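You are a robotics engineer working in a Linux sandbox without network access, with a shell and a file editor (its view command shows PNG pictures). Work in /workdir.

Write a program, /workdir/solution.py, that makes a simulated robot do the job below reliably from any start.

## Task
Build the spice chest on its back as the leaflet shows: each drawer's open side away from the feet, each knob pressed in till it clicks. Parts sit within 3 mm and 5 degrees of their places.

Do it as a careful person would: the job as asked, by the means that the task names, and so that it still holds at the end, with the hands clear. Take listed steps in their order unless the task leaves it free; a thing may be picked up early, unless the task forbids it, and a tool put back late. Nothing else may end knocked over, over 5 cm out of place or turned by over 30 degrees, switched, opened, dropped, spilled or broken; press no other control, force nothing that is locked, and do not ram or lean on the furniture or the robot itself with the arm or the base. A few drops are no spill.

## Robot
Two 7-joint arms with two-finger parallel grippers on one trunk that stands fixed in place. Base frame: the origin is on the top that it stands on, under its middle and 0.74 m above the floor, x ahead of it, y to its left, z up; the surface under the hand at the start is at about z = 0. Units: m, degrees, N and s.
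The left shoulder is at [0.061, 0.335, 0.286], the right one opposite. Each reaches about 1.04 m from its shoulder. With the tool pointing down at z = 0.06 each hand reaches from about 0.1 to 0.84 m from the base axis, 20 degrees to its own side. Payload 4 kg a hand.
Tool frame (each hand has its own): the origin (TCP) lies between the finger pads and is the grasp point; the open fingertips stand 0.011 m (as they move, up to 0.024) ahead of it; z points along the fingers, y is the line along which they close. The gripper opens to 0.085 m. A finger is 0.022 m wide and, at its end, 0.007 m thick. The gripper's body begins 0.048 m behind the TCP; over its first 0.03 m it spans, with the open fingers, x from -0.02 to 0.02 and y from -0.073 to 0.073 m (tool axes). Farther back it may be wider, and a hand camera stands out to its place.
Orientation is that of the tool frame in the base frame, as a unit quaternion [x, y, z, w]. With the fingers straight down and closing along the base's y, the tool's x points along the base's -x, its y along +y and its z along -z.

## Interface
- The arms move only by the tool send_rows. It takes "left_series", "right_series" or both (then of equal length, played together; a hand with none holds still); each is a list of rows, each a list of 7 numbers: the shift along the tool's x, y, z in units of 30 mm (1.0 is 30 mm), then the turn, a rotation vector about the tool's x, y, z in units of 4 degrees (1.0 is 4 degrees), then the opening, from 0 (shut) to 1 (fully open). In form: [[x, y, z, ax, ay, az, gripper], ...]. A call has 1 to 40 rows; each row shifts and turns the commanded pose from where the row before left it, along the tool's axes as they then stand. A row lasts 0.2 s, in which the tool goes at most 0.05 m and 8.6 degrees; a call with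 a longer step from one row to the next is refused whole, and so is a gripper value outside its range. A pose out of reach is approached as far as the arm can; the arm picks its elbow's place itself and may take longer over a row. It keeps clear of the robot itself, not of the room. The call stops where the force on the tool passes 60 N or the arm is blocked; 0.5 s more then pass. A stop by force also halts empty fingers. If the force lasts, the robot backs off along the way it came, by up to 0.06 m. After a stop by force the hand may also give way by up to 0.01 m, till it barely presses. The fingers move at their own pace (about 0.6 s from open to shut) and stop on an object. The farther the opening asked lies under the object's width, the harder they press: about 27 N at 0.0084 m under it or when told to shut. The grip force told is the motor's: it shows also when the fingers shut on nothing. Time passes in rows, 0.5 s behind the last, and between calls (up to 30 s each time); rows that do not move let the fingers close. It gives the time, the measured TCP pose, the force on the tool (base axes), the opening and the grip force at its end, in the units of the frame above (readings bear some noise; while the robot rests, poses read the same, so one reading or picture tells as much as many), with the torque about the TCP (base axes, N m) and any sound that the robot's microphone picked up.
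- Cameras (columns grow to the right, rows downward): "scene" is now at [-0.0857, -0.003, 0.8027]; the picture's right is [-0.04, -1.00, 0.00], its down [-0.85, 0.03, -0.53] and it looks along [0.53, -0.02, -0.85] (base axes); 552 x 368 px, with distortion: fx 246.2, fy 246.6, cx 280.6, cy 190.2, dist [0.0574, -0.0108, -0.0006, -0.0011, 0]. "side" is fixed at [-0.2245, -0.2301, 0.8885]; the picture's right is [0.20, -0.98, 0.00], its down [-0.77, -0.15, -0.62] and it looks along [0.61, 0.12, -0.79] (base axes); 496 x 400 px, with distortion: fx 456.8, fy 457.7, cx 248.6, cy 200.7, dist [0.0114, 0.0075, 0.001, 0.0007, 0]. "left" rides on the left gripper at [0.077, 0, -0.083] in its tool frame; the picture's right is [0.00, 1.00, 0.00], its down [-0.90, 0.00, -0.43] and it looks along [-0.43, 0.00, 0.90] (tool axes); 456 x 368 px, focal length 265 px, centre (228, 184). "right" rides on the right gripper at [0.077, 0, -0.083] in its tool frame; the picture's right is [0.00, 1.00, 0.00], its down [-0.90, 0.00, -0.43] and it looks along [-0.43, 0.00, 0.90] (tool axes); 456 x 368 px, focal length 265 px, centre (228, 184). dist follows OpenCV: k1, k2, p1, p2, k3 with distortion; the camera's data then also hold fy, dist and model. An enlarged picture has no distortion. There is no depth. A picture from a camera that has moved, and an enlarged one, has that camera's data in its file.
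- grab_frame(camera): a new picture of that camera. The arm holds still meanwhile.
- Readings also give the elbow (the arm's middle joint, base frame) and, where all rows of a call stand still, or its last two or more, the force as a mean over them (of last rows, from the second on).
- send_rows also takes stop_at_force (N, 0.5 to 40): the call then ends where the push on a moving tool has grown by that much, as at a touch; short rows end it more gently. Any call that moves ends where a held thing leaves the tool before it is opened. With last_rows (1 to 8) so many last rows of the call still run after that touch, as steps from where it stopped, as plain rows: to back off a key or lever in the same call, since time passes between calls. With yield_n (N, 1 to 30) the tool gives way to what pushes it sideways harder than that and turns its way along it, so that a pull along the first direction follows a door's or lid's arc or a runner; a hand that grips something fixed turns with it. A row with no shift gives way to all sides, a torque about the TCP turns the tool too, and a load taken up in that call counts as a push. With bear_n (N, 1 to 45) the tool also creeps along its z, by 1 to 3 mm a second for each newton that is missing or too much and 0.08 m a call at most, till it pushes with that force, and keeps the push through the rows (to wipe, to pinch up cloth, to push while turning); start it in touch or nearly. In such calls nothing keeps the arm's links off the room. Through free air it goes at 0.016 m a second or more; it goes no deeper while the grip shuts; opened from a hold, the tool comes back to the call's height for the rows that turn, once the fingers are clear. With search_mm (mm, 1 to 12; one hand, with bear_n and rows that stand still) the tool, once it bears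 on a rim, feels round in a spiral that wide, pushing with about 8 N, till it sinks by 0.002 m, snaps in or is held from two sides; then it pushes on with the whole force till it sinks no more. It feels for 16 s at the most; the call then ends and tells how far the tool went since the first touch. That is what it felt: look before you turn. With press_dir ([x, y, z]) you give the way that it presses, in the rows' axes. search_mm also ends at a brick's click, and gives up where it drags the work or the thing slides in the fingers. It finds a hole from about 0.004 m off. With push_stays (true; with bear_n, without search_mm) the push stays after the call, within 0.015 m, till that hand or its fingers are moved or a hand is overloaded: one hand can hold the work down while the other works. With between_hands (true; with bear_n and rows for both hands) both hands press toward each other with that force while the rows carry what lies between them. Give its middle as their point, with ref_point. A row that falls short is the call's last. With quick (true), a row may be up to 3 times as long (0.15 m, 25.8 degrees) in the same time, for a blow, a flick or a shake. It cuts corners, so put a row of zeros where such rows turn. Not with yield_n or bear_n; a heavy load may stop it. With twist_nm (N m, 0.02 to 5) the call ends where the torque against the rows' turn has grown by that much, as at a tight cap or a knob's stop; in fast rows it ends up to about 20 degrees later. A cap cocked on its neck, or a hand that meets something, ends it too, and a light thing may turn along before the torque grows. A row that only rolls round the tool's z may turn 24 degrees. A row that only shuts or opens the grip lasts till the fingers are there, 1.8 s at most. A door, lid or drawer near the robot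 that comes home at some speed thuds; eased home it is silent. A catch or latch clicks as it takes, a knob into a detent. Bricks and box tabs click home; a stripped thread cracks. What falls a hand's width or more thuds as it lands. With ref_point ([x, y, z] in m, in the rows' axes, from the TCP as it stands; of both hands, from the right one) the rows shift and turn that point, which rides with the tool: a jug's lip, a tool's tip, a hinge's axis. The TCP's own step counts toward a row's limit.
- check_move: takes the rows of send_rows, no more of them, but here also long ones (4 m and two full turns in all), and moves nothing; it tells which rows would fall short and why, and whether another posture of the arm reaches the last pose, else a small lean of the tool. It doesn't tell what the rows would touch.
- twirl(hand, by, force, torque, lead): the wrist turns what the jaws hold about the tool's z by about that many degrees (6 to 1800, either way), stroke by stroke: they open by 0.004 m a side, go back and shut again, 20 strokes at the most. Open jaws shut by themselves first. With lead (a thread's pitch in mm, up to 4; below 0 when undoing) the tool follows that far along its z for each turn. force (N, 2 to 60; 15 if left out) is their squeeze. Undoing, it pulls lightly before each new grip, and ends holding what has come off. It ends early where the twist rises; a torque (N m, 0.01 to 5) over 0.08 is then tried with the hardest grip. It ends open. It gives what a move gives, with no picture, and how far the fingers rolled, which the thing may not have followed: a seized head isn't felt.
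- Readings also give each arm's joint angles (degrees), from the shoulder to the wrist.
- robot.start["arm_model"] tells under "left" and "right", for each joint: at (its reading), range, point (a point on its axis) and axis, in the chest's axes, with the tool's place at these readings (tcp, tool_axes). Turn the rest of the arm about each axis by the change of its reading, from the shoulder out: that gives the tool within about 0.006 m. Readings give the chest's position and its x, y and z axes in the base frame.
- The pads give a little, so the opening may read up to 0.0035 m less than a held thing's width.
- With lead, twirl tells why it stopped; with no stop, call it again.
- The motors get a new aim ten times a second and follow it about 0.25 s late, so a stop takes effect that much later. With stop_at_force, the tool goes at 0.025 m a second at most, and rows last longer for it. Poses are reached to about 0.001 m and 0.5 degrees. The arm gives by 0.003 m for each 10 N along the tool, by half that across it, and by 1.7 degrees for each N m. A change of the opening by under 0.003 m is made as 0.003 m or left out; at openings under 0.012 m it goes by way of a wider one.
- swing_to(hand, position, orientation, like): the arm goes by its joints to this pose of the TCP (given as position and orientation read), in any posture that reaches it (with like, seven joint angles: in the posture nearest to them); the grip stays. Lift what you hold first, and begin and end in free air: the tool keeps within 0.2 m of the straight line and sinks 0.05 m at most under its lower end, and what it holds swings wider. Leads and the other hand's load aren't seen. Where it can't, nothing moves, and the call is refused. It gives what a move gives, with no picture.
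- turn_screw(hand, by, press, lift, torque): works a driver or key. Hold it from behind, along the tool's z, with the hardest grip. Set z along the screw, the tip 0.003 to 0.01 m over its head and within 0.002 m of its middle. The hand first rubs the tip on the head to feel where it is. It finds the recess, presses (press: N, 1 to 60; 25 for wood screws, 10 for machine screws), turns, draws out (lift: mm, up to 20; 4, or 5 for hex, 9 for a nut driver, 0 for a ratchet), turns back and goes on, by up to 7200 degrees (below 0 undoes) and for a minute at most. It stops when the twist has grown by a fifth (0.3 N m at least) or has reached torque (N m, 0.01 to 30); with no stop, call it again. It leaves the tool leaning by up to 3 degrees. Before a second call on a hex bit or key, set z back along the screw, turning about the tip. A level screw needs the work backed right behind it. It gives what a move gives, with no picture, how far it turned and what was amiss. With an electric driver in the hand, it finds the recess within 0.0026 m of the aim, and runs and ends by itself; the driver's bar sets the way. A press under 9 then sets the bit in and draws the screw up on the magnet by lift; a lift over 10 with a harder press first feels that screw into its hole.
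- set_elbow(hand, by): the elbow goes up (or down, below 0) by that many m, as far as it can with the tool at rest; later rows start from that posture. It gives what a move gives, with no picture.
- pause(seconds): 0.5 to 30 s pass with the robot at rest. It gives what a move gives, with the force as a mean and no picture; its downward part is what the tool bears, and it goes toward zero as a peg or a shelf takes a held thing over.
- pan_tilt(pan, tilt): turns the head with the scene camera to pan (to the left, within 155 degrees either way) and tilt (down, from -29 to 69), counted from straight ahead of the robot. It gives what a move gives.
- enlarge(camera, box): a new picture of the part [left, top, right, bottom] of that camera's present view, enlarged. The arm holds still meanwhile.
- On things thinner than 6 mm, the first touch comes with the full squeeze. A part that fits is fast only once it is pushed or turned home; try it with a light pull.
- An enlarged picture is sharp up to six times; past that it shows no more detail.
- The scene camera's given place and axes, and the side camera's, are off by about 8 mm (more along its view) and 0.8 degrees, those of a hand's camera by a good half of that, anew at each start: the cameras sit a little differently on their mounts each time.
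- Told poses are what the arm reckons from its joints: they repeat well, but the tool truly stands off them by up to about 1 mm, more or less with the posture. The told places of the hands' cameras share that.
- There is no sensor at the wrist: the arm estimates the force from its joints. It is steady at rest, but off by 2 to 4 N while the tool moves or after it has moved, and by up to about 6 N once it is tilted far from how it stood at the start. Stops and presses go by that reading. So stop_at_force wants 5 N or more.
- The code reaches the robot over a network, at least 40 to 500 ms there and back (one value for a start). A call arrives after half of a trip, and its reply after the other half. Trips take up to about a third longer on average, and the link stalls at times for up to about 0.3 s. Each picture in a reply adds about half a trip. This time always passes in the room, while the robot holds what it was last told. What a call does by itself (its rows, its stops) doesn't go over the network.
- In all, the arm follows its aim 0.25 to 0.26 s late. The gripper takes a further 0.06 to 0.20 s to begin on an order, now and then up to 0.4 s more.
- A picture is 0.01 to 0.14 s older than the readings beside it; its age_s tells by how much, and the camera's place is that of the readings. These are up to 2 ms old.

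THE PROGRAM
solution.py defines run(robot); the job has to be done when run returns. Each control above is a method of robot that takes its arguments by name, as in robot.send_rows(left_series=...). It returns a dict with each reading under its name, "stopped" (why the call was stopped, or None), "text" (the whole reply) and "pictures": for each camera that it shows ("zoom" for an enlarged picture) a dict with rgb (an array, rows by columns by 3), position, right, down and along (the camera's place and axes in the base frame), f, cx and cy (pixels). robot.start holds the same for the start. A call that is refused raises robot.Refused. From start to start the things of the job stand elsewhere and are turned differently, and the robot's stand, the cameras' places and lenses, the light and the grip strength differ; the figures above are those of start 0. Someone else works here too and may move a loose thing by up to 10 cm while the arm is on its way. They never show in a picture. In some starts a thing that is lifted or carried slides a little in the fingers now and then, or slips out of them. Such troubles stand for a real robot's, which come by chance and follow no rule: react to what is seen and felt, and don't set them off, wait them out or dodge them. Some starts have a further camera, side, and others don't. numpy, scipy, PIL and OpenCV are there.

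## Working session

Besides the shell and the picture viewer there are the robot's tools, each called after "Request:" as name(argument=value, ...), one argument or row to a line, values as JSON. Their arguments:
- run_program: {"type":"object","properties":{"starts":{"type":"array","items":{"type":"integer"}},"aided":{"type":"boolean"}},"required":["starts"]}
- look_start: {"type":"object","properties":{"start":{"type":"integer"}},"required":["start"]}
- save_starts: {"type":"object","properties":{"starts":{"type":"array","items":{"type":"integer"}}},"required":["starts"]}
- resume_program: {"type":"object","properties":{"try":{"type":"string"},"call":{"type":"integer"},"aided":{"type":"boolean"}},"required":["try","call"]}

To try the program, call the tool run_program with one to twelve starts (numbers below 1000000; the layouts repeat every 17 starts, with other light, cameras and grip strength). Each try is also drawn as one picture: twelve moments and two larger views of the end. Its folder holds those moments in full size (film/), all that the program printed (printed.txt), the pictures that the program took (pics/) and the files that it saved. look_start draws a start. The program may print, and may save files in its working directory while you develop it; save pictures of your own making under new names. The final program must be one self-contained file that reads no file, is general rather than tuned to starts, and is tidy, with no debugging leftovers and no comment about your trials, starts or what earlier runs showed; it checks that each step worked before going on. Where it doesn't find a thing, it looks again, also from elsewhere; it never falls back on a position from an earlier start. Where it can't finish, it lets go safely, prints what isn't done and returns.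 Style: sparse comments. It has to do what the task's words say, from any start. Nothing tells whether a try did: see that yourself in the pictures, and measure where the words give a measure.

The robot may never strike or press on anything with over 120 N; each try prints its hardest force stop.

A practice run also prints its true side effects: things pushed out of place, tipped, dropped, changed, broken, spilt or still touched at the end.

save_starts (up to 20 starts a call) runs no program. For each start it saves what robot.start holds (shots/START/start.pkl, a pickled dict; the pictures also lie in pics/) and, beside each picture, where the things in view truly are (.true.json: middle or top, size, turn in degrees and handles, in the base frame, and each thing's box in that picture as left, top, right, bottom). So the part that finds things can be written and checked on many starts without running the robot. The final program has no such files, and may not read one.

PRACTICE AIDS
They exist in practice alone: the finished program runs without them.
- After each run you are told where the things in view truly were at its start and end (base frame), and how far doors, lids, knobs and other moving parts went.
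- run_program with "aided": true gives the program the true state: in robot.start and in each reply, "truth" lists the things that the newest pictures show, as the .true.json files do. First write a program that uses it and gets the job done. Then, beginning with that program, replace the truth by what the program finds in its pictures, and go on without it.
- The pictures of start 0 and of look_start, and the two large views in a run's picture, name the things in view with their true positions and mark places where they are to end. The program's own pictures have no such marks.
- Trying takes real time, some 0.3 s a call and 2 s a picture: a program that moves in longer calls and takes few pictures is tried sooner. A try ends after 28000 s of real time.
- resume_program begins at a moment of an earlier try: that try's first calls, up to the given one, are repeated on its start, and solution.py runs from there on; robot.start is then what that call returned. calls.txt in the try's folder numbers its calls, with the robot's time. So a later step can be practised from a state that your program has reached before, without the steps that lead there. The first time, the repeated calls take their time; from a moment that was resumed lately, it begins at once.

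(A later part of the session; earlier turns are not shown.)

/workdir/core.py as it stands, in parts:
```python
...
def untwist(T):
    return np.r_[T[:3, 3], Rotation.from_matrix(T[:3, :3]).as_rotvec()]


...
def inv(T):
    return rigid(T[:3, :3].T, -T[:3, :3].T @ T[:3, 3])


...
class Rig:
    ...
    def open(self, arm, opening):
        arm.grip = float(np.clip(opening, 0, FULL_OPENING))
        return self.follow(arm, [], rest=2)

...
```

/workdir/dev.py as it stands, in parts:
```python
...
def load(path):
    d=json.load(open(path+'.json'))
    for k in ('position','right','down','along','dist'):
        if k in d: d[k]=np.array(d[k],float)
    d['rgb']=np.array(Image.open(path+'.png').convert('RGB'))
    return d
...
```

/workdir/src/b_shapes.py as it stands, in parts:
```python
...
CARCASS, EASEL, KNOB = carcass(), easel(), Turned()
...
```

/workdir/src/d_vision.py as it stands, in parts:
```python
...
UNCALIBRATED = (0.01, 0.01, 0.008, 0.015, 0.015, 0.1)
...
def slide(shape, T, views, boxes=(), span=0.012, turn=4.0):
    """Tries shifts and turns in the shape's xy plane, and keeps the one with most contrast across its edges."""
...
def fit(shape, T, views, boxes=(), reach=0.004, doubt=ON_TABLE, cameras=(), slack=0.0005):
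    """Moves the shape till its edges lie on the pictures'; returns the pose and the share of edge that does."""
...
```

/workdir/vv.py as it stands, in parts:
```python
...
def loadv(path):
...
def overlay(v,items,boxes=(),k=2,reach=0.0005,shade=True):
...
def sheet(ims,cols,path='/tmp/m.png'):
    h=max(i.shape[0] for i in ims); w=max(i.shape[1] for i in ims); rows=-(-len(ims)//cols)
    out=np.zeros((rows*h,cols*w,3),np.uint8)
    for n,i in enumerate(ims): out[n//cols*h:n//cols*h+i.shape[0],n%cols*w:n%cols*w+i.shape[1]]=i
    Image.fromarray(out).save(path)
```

View /tmp/m.png

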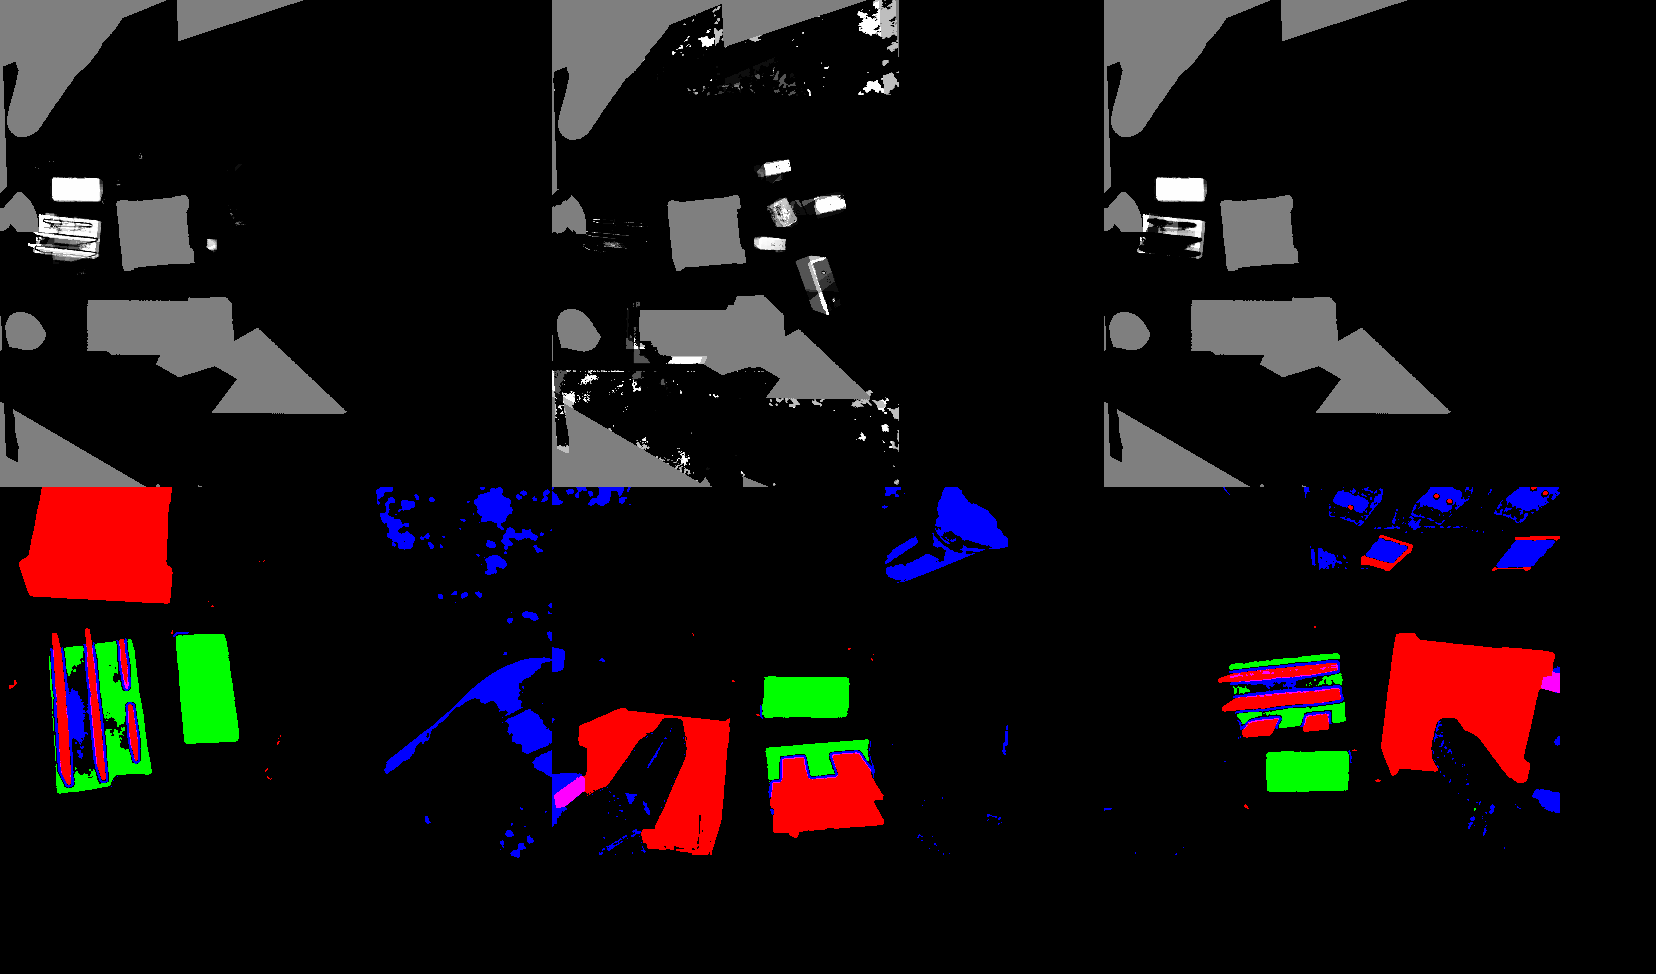

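Request:
run_program(
  starts=[1,3,4,6,8,11,12,14],
  aided=true,
)

```text
start 1: the program ran to its end; ended at 269 s after 89 calls; force stops 0; side effects: none; picture: runs/008_start1/film.png
truly, at the start (base frame, m): spice chest carcass middle [0.47, -0.004, 0.047], turned 0.0 degrees; single groove shelf middle [0.182, 0.079, 0.046], turned -15.0 degrees; double groove shelf middle [0.193, 0.12, 0.046], turned -15.0 degrees; wide divider middle [0.128, 0.05, 0.046], turned -15.0 degrees; narrow divider middle [0.215, 0.027, 0.046], turned -15.0 degrees; long drawer box middle [0.696, -0.022, 0.04], turned -59.0 degrees; deep drawer box middle [0.851, -0.115, 0.04], turned 149.0 degrees; deep drawer box middle [0.726, -0.234, 0.04], turned -102.0 degrees; shallow drawer box middle [0.431, -0.217, 0.04], turned -96.0 degrees; shallow drawer box middle [0.884, 0.048, 0.04], turned -76.0 degrees; turned walnut knob middle [0.335, 0.092, 0.008], turned -139.0 degrees; turned walnut knob middle [0.362, -0.19, 0.008], turned -152.0 degrees; turned walnut knob middle [0.108, -0.088, 0.008], turned -152.0 degrees; turned walnut knob middle [0.305, -0.065, 0.009], turned 157.0 degrees; turned walnut knob middle [0.32, -0.153, 0.008], turned 38.0 degrees; turned walnut knob middle [0.273, -0.216, 0.008], turned -130.0 degrees
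truly, at the end (base frame, m): spice chest carcass middle [0.47, -0.004, 0.047], turned 0.0 degrees; single groove shelf middle [0.182, 0.079, 0.046], turned -15.0 degrees; double groove shelf middle [0.193, 0.12, 0.046], turned -15.0 degrees; wide divider middle [0.128, 0.05, 0.046], turned -15.0 degrees; narrow divider middle [0.215, 0.027, 0.046], turned -15.0 degrees; long drawer box middle [0.696, -0.022, 0.04], turned -59.0 degrees; deep drawer box middle [0.851, -0.115, 0.04], turned 149.0 degrees; deep drawer box middle [0.726, -0.234, 0.04], turned -102.0 degrees; shallow drawer box middle [0.431, -0.217, 0.04], turned -96.0 degrees; shallow drawer box middle [0.884, 0.048, 0.04], turned -76.0 degrees; turned walnut knob middle [0.335, 0.092, 0.008], turned -139.0 degrees; turned walnut knob middle [0.362, -0.19, 0.008], turned -152.0 degrees; turned walnut knob middle [0.108, -0.088, 0.008], turned -152.0 degrees; turned walnut knob middle [0.305, -0.065, 0.009], turned 157.0 degrees; turned walnut knob middle [0.32, -0.153, 0.008], turned 38.0 degrees; turned walnut knob middle [0.273, -0.216, 0.008], turned -130.0 degrees
right 0.9627618308766486 [ 4.70845470e-01 -4.41235659e-03  6.29761121e-05] 0.5868496911009539
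left 0.9805680119581465 [ 4.70994672e-01 -4.79301972e-03  3.04801955e-04] -0.17828089356054577
calibration [array([ 1.52, -0.56, -4.2 ,  0.19,  0.35,  0.37]), array([ 4.25, -1.43, -0.15, -0.03, -0.14, -0.41]), array([  4.87,  -3.  , -12.06,  -0.72,  -0.81,   0.02])]
clock 267.6 calls 90

start 3: the program ran to its end; ended at 285 s after 111 calls; force stops 0; side effects: none; picture: runs/008_start3/film.png
truly, at the start (base frame, m): spice chest carcass middle [0.274, 0.23, 0.047], turned -81.0 degrees; single groove shelf middle [0.399, 0.493, 0.046], turned -88.0 degrees; double groove shelf middle [0.441, 0.495, 0.046], turned -88.0 degrees; wide divider middle [0.355, 0.537, 0.046], turned -88.0 degrees; narrow divider middle [0.359, 0.447, 0.046], turned -88.0 degrees; long drawer box middle [0.17, -0.063, 0.04], turned 67.0 degrees; deep drawer box middle [0.47, 0.196, 0.04], turned -33.0 degrees; deep drawer box middle [0.288, -0.186, 0.04], turned 142.0 degrees; shallow drawer box middle [0.366, -0.01, 0.04], turned -45.0 degrees; shallow drawer box middle [0.473, -0.078, 0.04], turned 26.0 degrees; turned walnut knob middle [0.133, 0.541, 0.008], turned 136.0 degrees; turned walnut knob middle [0.184, 0.597, 0.008], turned -83.0 degrees; turned walnut knob middle [0.205, 0.392, 0.008], turned 132.0 degrees; turned walnut knob middle [0.306, 0.627, 0.008], turned 25.0 degrees; turned walnut knob middle [0.457, 0.368, 0.008], turned -27.0 degrees; turned walnut knob middle [0.126, 0.238, 0.008], turned -109.0 degrees
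truly, at the end (base frame, m): spice chest carcass middle [0.274, 0.23, 0.047], turned -81.0 degrees; single groove shelf middle [0.399, 0.493, 0.046], turned -88.0 degrees; double groove shelf middle [0.441, 0.495, 0.046], turned -88.0 degrees; wide divider middle [0.355, 0.537, 0.046], turned -88.0 degrees; narrow divider middle [0.359, 0.447, 0.046], turned -88.0 degrees; long drawer box middle [0.17, -0.063, 0.04], turned 67.0 degrees; deep drawer box middle [0.47, 0.196, 0.04], turned -33.0 degrees; deep drawer box middle [0.288, -0.186, 0.04], turned 142.0 degrees; shallow drawer box middle [0.366, -0.01, 0.04], turned -45.0 degrees; shallow drawer box middle [0.473, -0.078, 0.04], turned 26.0 degrees; turned walnut knob middle [0.133, 0.541, 0.008], turned 136.0 degrees; turned walnut knob middle [0.184, 0.597, 0.008], turned -83.0 degrees; turned walnut knob middle [0.205, 0.392, 0.008], turned 132.0 degrees; turned walnut knob middle [0.306, 0.627, 0.008], turned 25.0 degrees; turned walnut knob middle [0.457, 0.368, 0.008], turned -27.0 degrees; turned walnut knob middle [0.126, 0.238, 0.008], turned -109.0 degrees
right 0.9461305007587253 [ 2.73906411e-01  2.29639130e-01 -1.29352665e-04] -81.0477156358737
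left 0.0 [0.27390641 0.22963913 0.        ] -81.0477156358737
left 0.9137749737118822 [ 2.73907756e-01  2.29637243e-01 -1.27881145e-04] -80.73165204636581
calibration [array([-1.86, -1.68,  6.02,  0.34, -0.16, -0.74]), array([-0.42, -0.53, -3.72,  0.2 , -0.04, -0.28]), array([ 4.05, -2.72,  5.96, -0.22, -1.05, -0.69])]
clock 285.2 calls 112

start 4: the program ran to its end; ended at 143 s after 64 calls; force stops 0; side effects: none; picture: runs/008_start4/film.png
truly, at the start (base frame, m): spice chest carcass middle [0.296, 0.23, 0.047], turned -90.0 degrees; single groove shelf middle [0.321, 0.496, 0.046], turned -92.0 degrees; double groove shelf middle [0.363, 0.494, 0.046], turned -92.0 degrees; wide divider middle [0.281, 0.542, 0.046], turned -92.0 degrees; narrow divider middle [0.277, 0.453, 0.046], turned -92.0 degrees; long drawer box middle [0.135, 0.012, 0.04], turned -72.0 degrees; deep drawer box middle [0.296, 0.003, 0.04], turned -23.0 degrees; deep drawer box middle [0.51, 0.034, 0.04], turned 14.0 degrees; shallow drawer box middle [0.444, 0.18, 0.04], turned -111.0 degrees; shallow drawer box middle [0.522, -0.121, 0.04], turned 31.0 degrees; turned walnut knob middle [0.187, 0.632, 0.008], turned -50.0 degrees; turned walnut knob middle [0.437, 0.445, 0.008], turned 98.0 degrees; turned walnut knob middle [0.176, 0.312, 0.008], turned -45.0 degrees; turned walnut knob middle [0.094, 0.397, 0.008], turned -158.0 degrees; turned walnut knob middle [0.124, 0.511, 0.008], turned 171.0 degrees; turned walnut knob middle [0.121, 0.593, 0.008], turned 121.0 degrees
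truly, at the end (base frame, m): spice chest carcass middle [0.296, 0.23, 0.047], turned -90.0 degrees; single groove shelf middle [0.321, 0.496, 0.046], turned -92.0 degrees; double groove shelf middle [0.363, 0.494, 0.046], turned -92.0 degrees; wide divider middle [0.281, 0.542, 0.046], turned -92.0 degrees; narrow divider middle [0.277, 0.453, 0.046], turned -92.0 degrees; long drawer box middle [0.135, 0.012, 0.04], turned -72.0 degrees; deep drawer box middle [0.296, 0.003, 0.04], turned -23.0 degrees; deep drawer box middle [0.51, 0.034, 0.04], turned 14.0 degrees; shallow drawer box middle [0.444, 0.18, 0.04], turned -111.0 degrees; shallow drawer box middle [0.522, -0.121, 0.04], turned 31.0 degrees; turned walnut knob middle [0.187, 0.632, 0.008], turned -50.0 degrees; turned walnut knob middle [0.437, 0.445, 0.008], turned 98.0 degrees; turned walnut knob middle [0.176, 0.312, 0.008], turned -45.0 degrees; turned walnut knob middle [0.094, 0.397, 0.008], turned -158.0 degrees; turned walnut knob middle [0.124, 0.511, 0.008], turned 171.0 degrees; turned walnut knob middle [0.121, 0.593, 0.008], turned 121.0 degrees
right 0.9840425531914894 [ 2.96109430e-01  2.30181579e-01 -2.80910994e-04] -90.0811439538895
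left 0.0 [0.29610943 0.23018158 0.        ] -90.0811439538895
left 0.0 [0.29610943 0.23018158 0.        ] -90.0811439538895
Traceback (most recent call last):
  File "solution.py", line 1125, in run
    s.begin()
    ~~~~~~~^^
  File "solution.py", line 1052, in begin
    views += self.circle(arm)
             ~~~~~~~~~~~^^^^^
  File "solution.py", line 1080, in circle
    raise Trouble(f'the {arm.name} camera does not make out the carcass')
<run_path>.Trouble: the left camera does not make out the carcass
clock 142.4 calls 65

start 6: the program ran to its end; ended at 144 s after 65 calls; force stops 0; side effects: none; picture: runs/008_start6/film.png
truly, at the start (base frame, m): spice chest carcass middle [0.315, -0.019, 0.047], turned 9.0 degrees; single groove shelf middle [0.27, 0.228, 0.046], turned -87.0 degrees; double groove shelf middle [0.312, 0.23, 0.046], turned -87.0 degrees; wide divider middle [0.226, 0.271, 0.046], turned -87.0 degrees; narrow divider middle [0.23, 0.181, 0.046], turned -87.0 degrees; long drawer box middle [0.101, -0.001, 0.04], turned 86.0 degrees; deep drawer box middle [0.285, -0.277, 0.04], turned 51.0 degrees; deep drawer box middle [0.132, -0.158, 0.04], turned -125.0 degrees; shallow drawer box middle [-0.066, -0.137, 0.04], turned 62.0 degrees; shallow drawer box middle [0.468, -0.301, 0.04], turned 8.0 degrees; turned walnut knob middle [0.423, 0.186, 0.008], turned -84.0 degrees; turned walnut knob middle [0.093, 0.203, 0.008], turned -7.0 degrees; turned walnut knob middle [0.135, 0.339, 0.008], turned 38.0 degrees; turned walnut knob middle [0.385, 0.324, 0.008], turned 71.0 degrees; turned walnut knob middle [0.078, 0.144, 0.008], turned -73.0 degrees; turned walnut knob middle [0.368, 0.194, 0.008], turned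 -147.0 degrees
truly, at the end (base frame, m): spice chest carcass middle [0.315, -0.019, 0.047], turned 9.0 degrees; single groove shelf middle [0.27, 0.228, 0.046], turned -87.0 degrees; double groove shelf middle [0.312, 0.23, 0.046], turned -87.0 degrees; wide divider middle [0.226, 0.271, 0.046], turned -87.0 degrees; narrow divider middle [0.23, 0.181, 0.046], turned -87.0 degrees; long drawer box middle [0.101, -0.001, 0.04], turned 86.0 degrees; deep drawer box middle [0.285, -0.277, 0.04], turned 51.0 degrees; deep drawer box middle [0.132, -0.158, 0.04], turned -125.0 degrees; shallow drawer box middle [-0.066, -0.137, 0.04], turned 62.0 degrees; shallow drawer box middle [0.468, -0.301, 0.04], turned 8.0 degrees; turned walnut knob middle [0.423, 0.186, 0.008], turned -84.0 degrees; turned walnut knob middle [0.093, 0.203, 0.008], turned -7.0 degrees; turned walnut knob middle [0.135, 0.339, 0.008], turned 38.0 degrees; turned walnut knob middle [0.385, 0.324, 0.008], turned 71.0 degrees; turned walnut knob middle [0.078, 0.144, 0.008], turned -73.0 degrees; turned walnut knob middle [0.368, 0.194, 0.008], turned -147.0 degrees
right 0.982690794649882 [ 0.31482493 -0.02035402  0.00050961] 9.987024717536753
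left 0.0 [ 0.31482493 -0.02035402  0.        ] 9.987024717536752
left 0.0 [ 0.31482493 -0.02035402  0.        ] 9.987024717536752
Traceback (most recent call last):
  File "solution.py", line 1125, in run
    s.begin()
    ~~~~~~~^^
  File "solution.py", line 1052, in begin
    views += self.circle(arm)
             ~~~~~~~~~~~^^^^^
  File "solution.py", line 1080, in circle
    raise Trouble(f'the {arm.name} camera does not make out the carcass')
<run_path>.Trouble: the left camera does not make out the carcass
clock 143.6 calls 66

start 8: the program ran to its end; ended at 129 s after 65 calls; force stops 0; side effects: none; picture: runs/008_start8/film.png
truly, at the start (base frame, m): spice chest carcass middle [0.296, -0.07, 0.047], turned -90.0 degrees; single groove shelf middle [0.329, 0.237, 0.046], turned -85.0 degrees; double groove shelf middle [0.371, 0.24, 0.046], turned -85.0 degrees; wide divider middle [0.283, 0.278, 0.046], turned -85.0 degrees; narrow divider middle [0.291, 0.188, 0.046], turned -85.0 degrees; long drawer box middle [0.058, -0.167, 0.04], turned -138.0 degrees; deep drawer box middle [0.28, -0.252, 0.04], turned -86.0 degrees; deep drawer box middle [0.44, -0.365, 0.04], turned -32.0 degrees; shallow drawer box middle [0.451, 0.017, 0.04], turned 107.0 degrees; shallow drawer box middle [0.465, -0.103, 0.04], turned -92.0 degrees; turned walnut knob middle [0.421, 0.106, 0.008], turned -130.0 degrees; turned walnut knob middle [0.427, 0.242, 0.008], turned -152.0 degrees; turned walnut knob middle [0.227, 0.31, 0.008], turned 53.0 degrees; turned walnut knob middle [0.187, 0.298, 0.008], turned -143.0 degrees; turned walnut knob middle [0.085, -0.018, 0.008], turned -135.0 degrees; turned walnut knob middle [0.158, 0.003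, 0.008], turned 68.0 degrees
truly, at the end (base frame, m): spice chest carcass middle [0.296, -0.07, 0.047], turned -90.0 degrees; single groove shelf middle [0.329, 0.237, 0.046], turned -85.0 degrees; double groove shelf middle [0.371, 0.24, 0.046], turned -85.0 degrees; wide divider middle [0.283, 0.278, 0.046], turned -85.0 degrees; narrow divider middle [0.291, 0.188, 0.046], turned -85.0 degrees; long drawer box middle [0.058, -0.167, 0.04], turned -138.0 degrees; deep drawer box middle [0.28, -0.252, 0.04], turned -86.0 degrees; deep drawer box middle [0.44, -0.365, 0.04], turned -32.0 degrees; shallow drawer box middle [0.451, 0.017, 0.04], turned 107.0 degrees; shallow drawer box middle [0.465, -0.103, 0.04], turned -92.0 degrees; turned walnut knob middle [0.421, 0.106, 0.008], turned -130.0 degrees; turned walnut knob middle [0.427, 0.242, 0.008], turned -152.0 degrees; turned walnut knob middle [0.227, 0.31, 0.008], turned 53.0 degrees; turned walnut knob middle [0.187, 0.298, 0.008], turned -143.0 degrees; turned walnut knob middle [0.085, -0.018, 0.008], turned -135.0 degrees; turned walnut knob middle [0.158, 0.003, 0.008], turned 68.0 degrees
right 0.9251908396946565 [ 2.95529971e-01 -7.00946591e-02  9.00148702e-05] -90.53395978660392
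left 0.0 [ 0.29552997 -0.07009466  0.        ] -90.53395978660392
left 0.0 [ 0.29552997 -0.07009466  0.        ] -90.53395978660392
Traceback (most recent call last):
  File "solution.py", line 1125, in run
    s.begin()
    ~~~~~~~^^
  File "solution.py", line 1052, in begin
    views += self.circle(arm)
             ~~~~~~~~~~~^^^^^
  File "solution.py", line 1080, in circle
    raise Trouble(f'the {arm.name} camera does not make out the carcass')
<run_path>.Trouble: the left camera does not make out the carcass
clock 128.6 calls 66

start 11: the program ran to its end; ended at 230 s after 88 calls; force stops 0; side effects: none; picture: runs/008_start11/film.png
truly, at the start (base frame, m): spice chest carcass middle [0.474, -0.12, 0.047], turned -90.0 degrees; single groove shelf middle [0.241, -0.026, 0.046], turned 3.0 degrees; double groove shelf middle [0.239, 0.016, 0.046], turned 3.0 degrees; wide divider middle [0.199, -0.07, 0.046], turned 3.0 degrees; narrow divider middle [0.289, -0.065, 0.046], turned 3.0 degrees; long drawer box middle [0.667, -0.269, 0.04], turned -107.0 degrees; deep drawer box middle [0.793, -0.153, 0.04], turned -63.0 degrees; deep drawer box middle [0.685, -0.101, 0.04], turned -31.0 degrees; shallow drawer box middle [0.72, 0.037, 0.04], turned 83.0 degrees; shallow drawer box middle [0.866, 0.053, 0.04], turned -104.0 degrees; turned walnut knob middle [0.281, -0.205, 0.008], turned -164.0 degrees; turned walnut knob middle [0.407, 0.079, 0.008], turned -161.0 degrees; turned walnut knob middle [0.558, 0.091, 0.008], turned -32.0 degrees; turned walnut knob middle [0.158, -0.16, 0.008], turned 26.0 degrees; turned walnut knob middle [0.204, -0.24, 0.008], turned -81.0 degrees; turned walnut knob middle [0.182, 0.08,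 0.008], turned -1.0 degrees
truly, at the end (base frame, m): spice chest carcass middle [0.474, -0.12, 0.047], turned -90.0 degrees; single groove shelf middle [0.241, -0.026, 0.046], turned 3.0 degrees; double groove shelf middle [0.239, 0.016, 0.046], turned 3.0 degrees; wide divider middle [0.199, -0.07, 0.046], turned 3.0 degrees; narrow divider middle [0.289, -0.065, 0.046], turned 3.0 degrees; long drawer box middle [0.667, -0.269, 0.04], turned -107.0 degrees; deep drawer box middle [0.793, -0.153, 0.04], turned -63.0 degrees; deep drawer box middle [0.685, -0.101, 0.04], turned -31.0 degrees; shallow drawer box middle [0.72, 0.037, 0.04], turned 83.0 degrees; shallow drawer box middle [0.866, 0.053, 0.04], turned -104.0 degrees; turned walnut knob middle [0.281, -0.205, 0.008], turned -164.0 degrees; turned walnut knob middle [0.407, 0.079, 0.008], turned -161.0 degrees; turned walnut knob middle [0.558, 0.091, 0.008], turned -32.0 degrees; turned walnut knob middle [0.158, -0.16, 0.008], turned 26.0 degrees; turned walnut knob middle [0.204, -0.24, 0.008], turned -81.0 degrees; turned walnut knob middle [0.182, 0.08, 0.008], turned -1.0 degrees
right 0.984214680347277 [ 4.74033927e-01 -1.19187316e-01 -1.92282733e-04] -90.8312580341476
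left 0.9840909090909091 [ 4.73990313e-01 -1.19155384e-01  1.40442857e-04] -89.81970070248386
calibration [array([-3.26, -3.44, -2.19, -0.07, -0.42, -0.27]), array([-0.98,  1.89, -0.11,  0.08, -0.03,  0.8 ]), array([ -0.78,   3.34, -16.47,  -0.04,  -0.73,  -0.4 ])]
clock 230.2 calls 89

start 12: the program ran to its end; ended at 228 s after 94 calls; force stops 0; side effects: none; picture: runs/008_start12/film.png
truly, at the start (base frame, m): spice chest carcass middle [0.152, 0.15, 0.047], turned -87.0 degrees; single groove shelf middle [0.318, 0.431, 0.046], turned -87.0 degrees; double groove shelf middle [0.36, 0.433, 0.046], turned -87.0 degrees; wide divider middle [0.274, 0.474, 0.046], turned -87.0 degrees; narrow divider middle [0.278, 0.384, 0.046], turned -87.0 degrees; long drawer box middle [0.216, -0.071, 0.04], turned -173.0 degrees; deep drawer box middle [0.368, 0.182, 0.04], turned -29.0 degrees; deep drawer box middle [0.488, -0.248, 0.04], turned -90.0 degrees; shallow drawer box middle [0.377, -0.092, 0.04], turned 151.0 degrees; shallow drawer box middle [0.397, 0.02, 0.04], turned 91.0 degrees; turned walnut knob middle [0.143, 0.368, 0.008], turned 178.0 degrees; turned walnut knob middle [0.427, 0.386, 0.008], turned -106.0 degrees; turned walnut knob middle [0.14, 0.319, 0.008], turned 134.0 degrees; turned walnut knob middle [0.44, 0.263, 0.008], turned 93.0 degrees; turned walnut knob middle [0.1, 0.466, 0.008], turned 111.0 degrees; turned walnut knob middle [0.406, 0.341, 0.008], turned 149.0 degrees
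truly, at the end (base frame, m): spice chest carcass middle [0.152, 0.15, 0.047], turned -87.0 degrees; single groove shelf middle [0.318, 0.431, 0.046], turned -87.0 degrees; double groove shelf middle [0.36, 0.433, 0.046], turned -87.0 degrees; wide divider middle [0.274, 0.474, 0.046], turned -87.0 degrees; narrow divider middle [0.278, 0.384, 0.046], turned -87.0 degrees; long drawer box middle [0.216, -0.071, 0.04], turned -173.0 degrees; deep drawer box middle [0.368, 0.182, 0.04], turned -29.0 degrees; deep drawer box middle [0.488, -0.248, 0.04], turned -90.0 degrees; shallow drawer box middle [0.377, -0.092, 0.04], turned 151.0 degrees; shallow drawer box middle [0.397, 0.02, 0.04], turned 91.0 degrees; turned walnut knob middle [0.143, 0.368, 0.008], turned 178.0 degrees; turned walnut knob middle [0.427, 0.386, 0.008], turned -106.0 degrees; turned walnut knob middle [0.14, 0.319, 0.008], turned 134.0 degrees; turned walnut knob middle [0.44, 0.263, 0.008], turned 93.0 degrees; turned walnut knob middle [0.1, 0.466, 0.008], turned 111.0 degrees; turned walnut knob middle [0.406, 0.341, 0.008], turned 149.0 degrees
right 0.984271523178808 [1.52225158e-01 1.49262692e-01 7.93371098e-05] -87.81886035906842
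left 0.9483333333333334 [0.15186264 0.14943961 0.00024894] -87.67161600713078
calibration [array([ 5.78, -1.8 ,  1.91,  0.12, -0.61,  0.27]), array([ 3.79, -0.03, -3.83, -0.13,  0.03,  0.8 ]), array([-5.51,  3.08,  3.94,  0.31,  0.24,  0.25])]
clock 228.4 calls 95

start 14: the program ran to its end; ended at 231 s after 94 calls; force stops 0; side effects: none; picture: runs/008_start14/film.png
truly, at the start (base frame, m): spice chest carcass middle [0.28, 0.235, 0.047], turned -89.0 degrees; single groove shelf middle [0.339, 0.481, 0.046], turned -86.0 degrees; double groove shelf middle [0.381, 0.483, 0.046], turned -86.0 degrees; wide divider middle [0.294, 0.523, 0.046], turned -86.0 degrees; narrow divider middle [0.3, 0.433, 0.046], turned -86.0 degrees; long drawer box middle [0.209, 0.01, 0.04], turned 93.0 degrees; deep drawer box middle [0.301, -0.075, 0.04], turned -44.0 degrees; deep drawer box middle [0.318, -0.219, 0.04], turned 92.0 degrees; shallow drawer box middle [0.456, 0.123, 0.04], turned 54.0 degrees; shallow drawer box middle [0.429, -0.136, 0.04], turned -109.0 degrees; turned walnut knob middle [0.2, 0.386, 0.008], turned -67.0 degrees; turned walnut knob middle [0.127, 0.204, 0.008], turned -59.0 degrees; turned walnut knob middle [0.171, 0.61, 0.008], turned 18.0 degrees; turned walnut knob middle [0.46, 0.389, 0.008], turned 167.0 degrees; turned walnut knob middle [0.075, 0.518, 0.008], turned -179.0 degrees; turned walnut knob middle [0.512, 0.316, 0.008], turned 16.0 degrees
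truly, at the end (base frame, m): spice chest carcass middle [0.28, 0.235, 0.047], turned -89.0 degrees; single groove shelf middle [0.339, 0.481, 0.046], turned -86.0 degrees; double groove shelf middle [0.381, 0.483, 0.046], turned -86.0 degrees; wide divider middle [0.294, 0.523, 0.046], turned -86.0 degrees; narrow divider middle [0.3, 0.433, 0.046], turned -86.0 degrees; long drawer box middle [0.209, 0.01, 0.04], turned 93.0 degrees; deep drawer box middle [0.301, -0.075, 0.04], turned -44.0 degrees; deep drawer box middle [0.318, -0.219, 0.04], turned 92.0 degrees; shallow drawer box middle [0.456, 0.123, 0.04], turned 54.0 degrees; shallow drawer box middle [0.429, -0.136, 0.04], turned -109.0 degrees; turned walnut knob middle [0.2, 0.386, 0.008], turned -67.0 degrees; turned walnut knob middle [0.127, 0.204, 0.008], turned -59.0 degrees; turned walnut knob middle [0.171, 0.61, 0.008], turned 18.0 degrees; turned walnut knob middle [0.46, 0.389, 0.008], turned 167.0 degrees; turned walnut knob middle [0.075, 0.518, 0.008], turned -179.0 degrees; turned walnut knob middle [0.512, 0.316, 0.008], turned 16.0 degrees
right 0.9331814730447988 [ 2.80244077e-01  2.34640660e-01 -1.72258426e-04] -89.27003983419448
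left 0.9416666666666667 [ 2.79834367e-01  2.34145182e-01 -8.49397248e-06] -88.95804968636551
calibration [array([ 0.68, -2.39, -7.29,  0.02, -0.11, -0.06]), array([ 1.67,  0.36,  1.28, -0.16,  0.47, -0.33]), array([ 5.3 , -0.05, 12.41,  0.93, -0.39,  0.13])]
clock 230.5 calls 95
```

```bash
cd /workdir && python3 - <<'E'
import json,numpy as np
P=np.array([t['centre'][:2] for s in range(17) for f in ('scene','side','left','right') if __import__('os').path.exists(f'shots/{s}/pics/000_{f}.true.json') for t in json.load(open(f'shots/{s}/pics/000_{f}.true.json'))['things']])
print(P.min(0),P.max(0),np.unique(P[P[:,0]<0.06],axis=0))
from vv import *
ims=[]
for s in (4,6,8):
    d,c,V=loadv(f'runs/008_start{s}'); T=d['chest']
    for v in V[12:16]:
        own,q=fit(CARCASS, slide(CARCASS, T, [v], span=0.024), [v], reach=0.005, doubt=UNCALIBRATED)
        print(s,round(q,2),(untwist(inv(T)@own)*(1000,1000,1000,57,57,57)).round(1)); ims.append(overlay(v,[(CARCASS,own)],k=1))
sheet(ims,4)
E
```

```text
[-0.066 -0.405] [0.896 0.632] [[-0.066 -0.137]
 [ 0.058 -0.167]]
4 0.57 [ 0.3 -6.   1.1 -0.5 -0.6  0. ]
4 0.58 [ 3.7 -8.8 -1.  -0.1 -0.8  0.1]
4 0.53 [11.1 -7.2 -2.7  0.2 -0.1  0.2]
4 0.56 [-4.  -0.3 -2.3 -0.   0.1  0.2]
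6 0.57 [ 1.   4.8 -1.8  0.7  0.2 -0.6]
6 0.51 [ -0.2 -10.9   3.2   0.3  -0.8  -0.7]
6 0.54 [  6.3 -12.2   4.8  -0.8  -0.1  -0.8]
6 0.53 [ 3.1 -4.9  4.1 -0.4  0.6 -0.7]
8 0.53 [-2.6  6.7 -4.4 -0.2 -0.3  0.6]
8 0.57 [ 3.5 12.6 -4.1  0.1  0.3  0.6]
8 0.6 [-1.4  6.4  1.4  0.4  0.6  0.8]
8 0.59 [ -6.5 -10.5  -2.2  -0.3   0.9   0.7]
```

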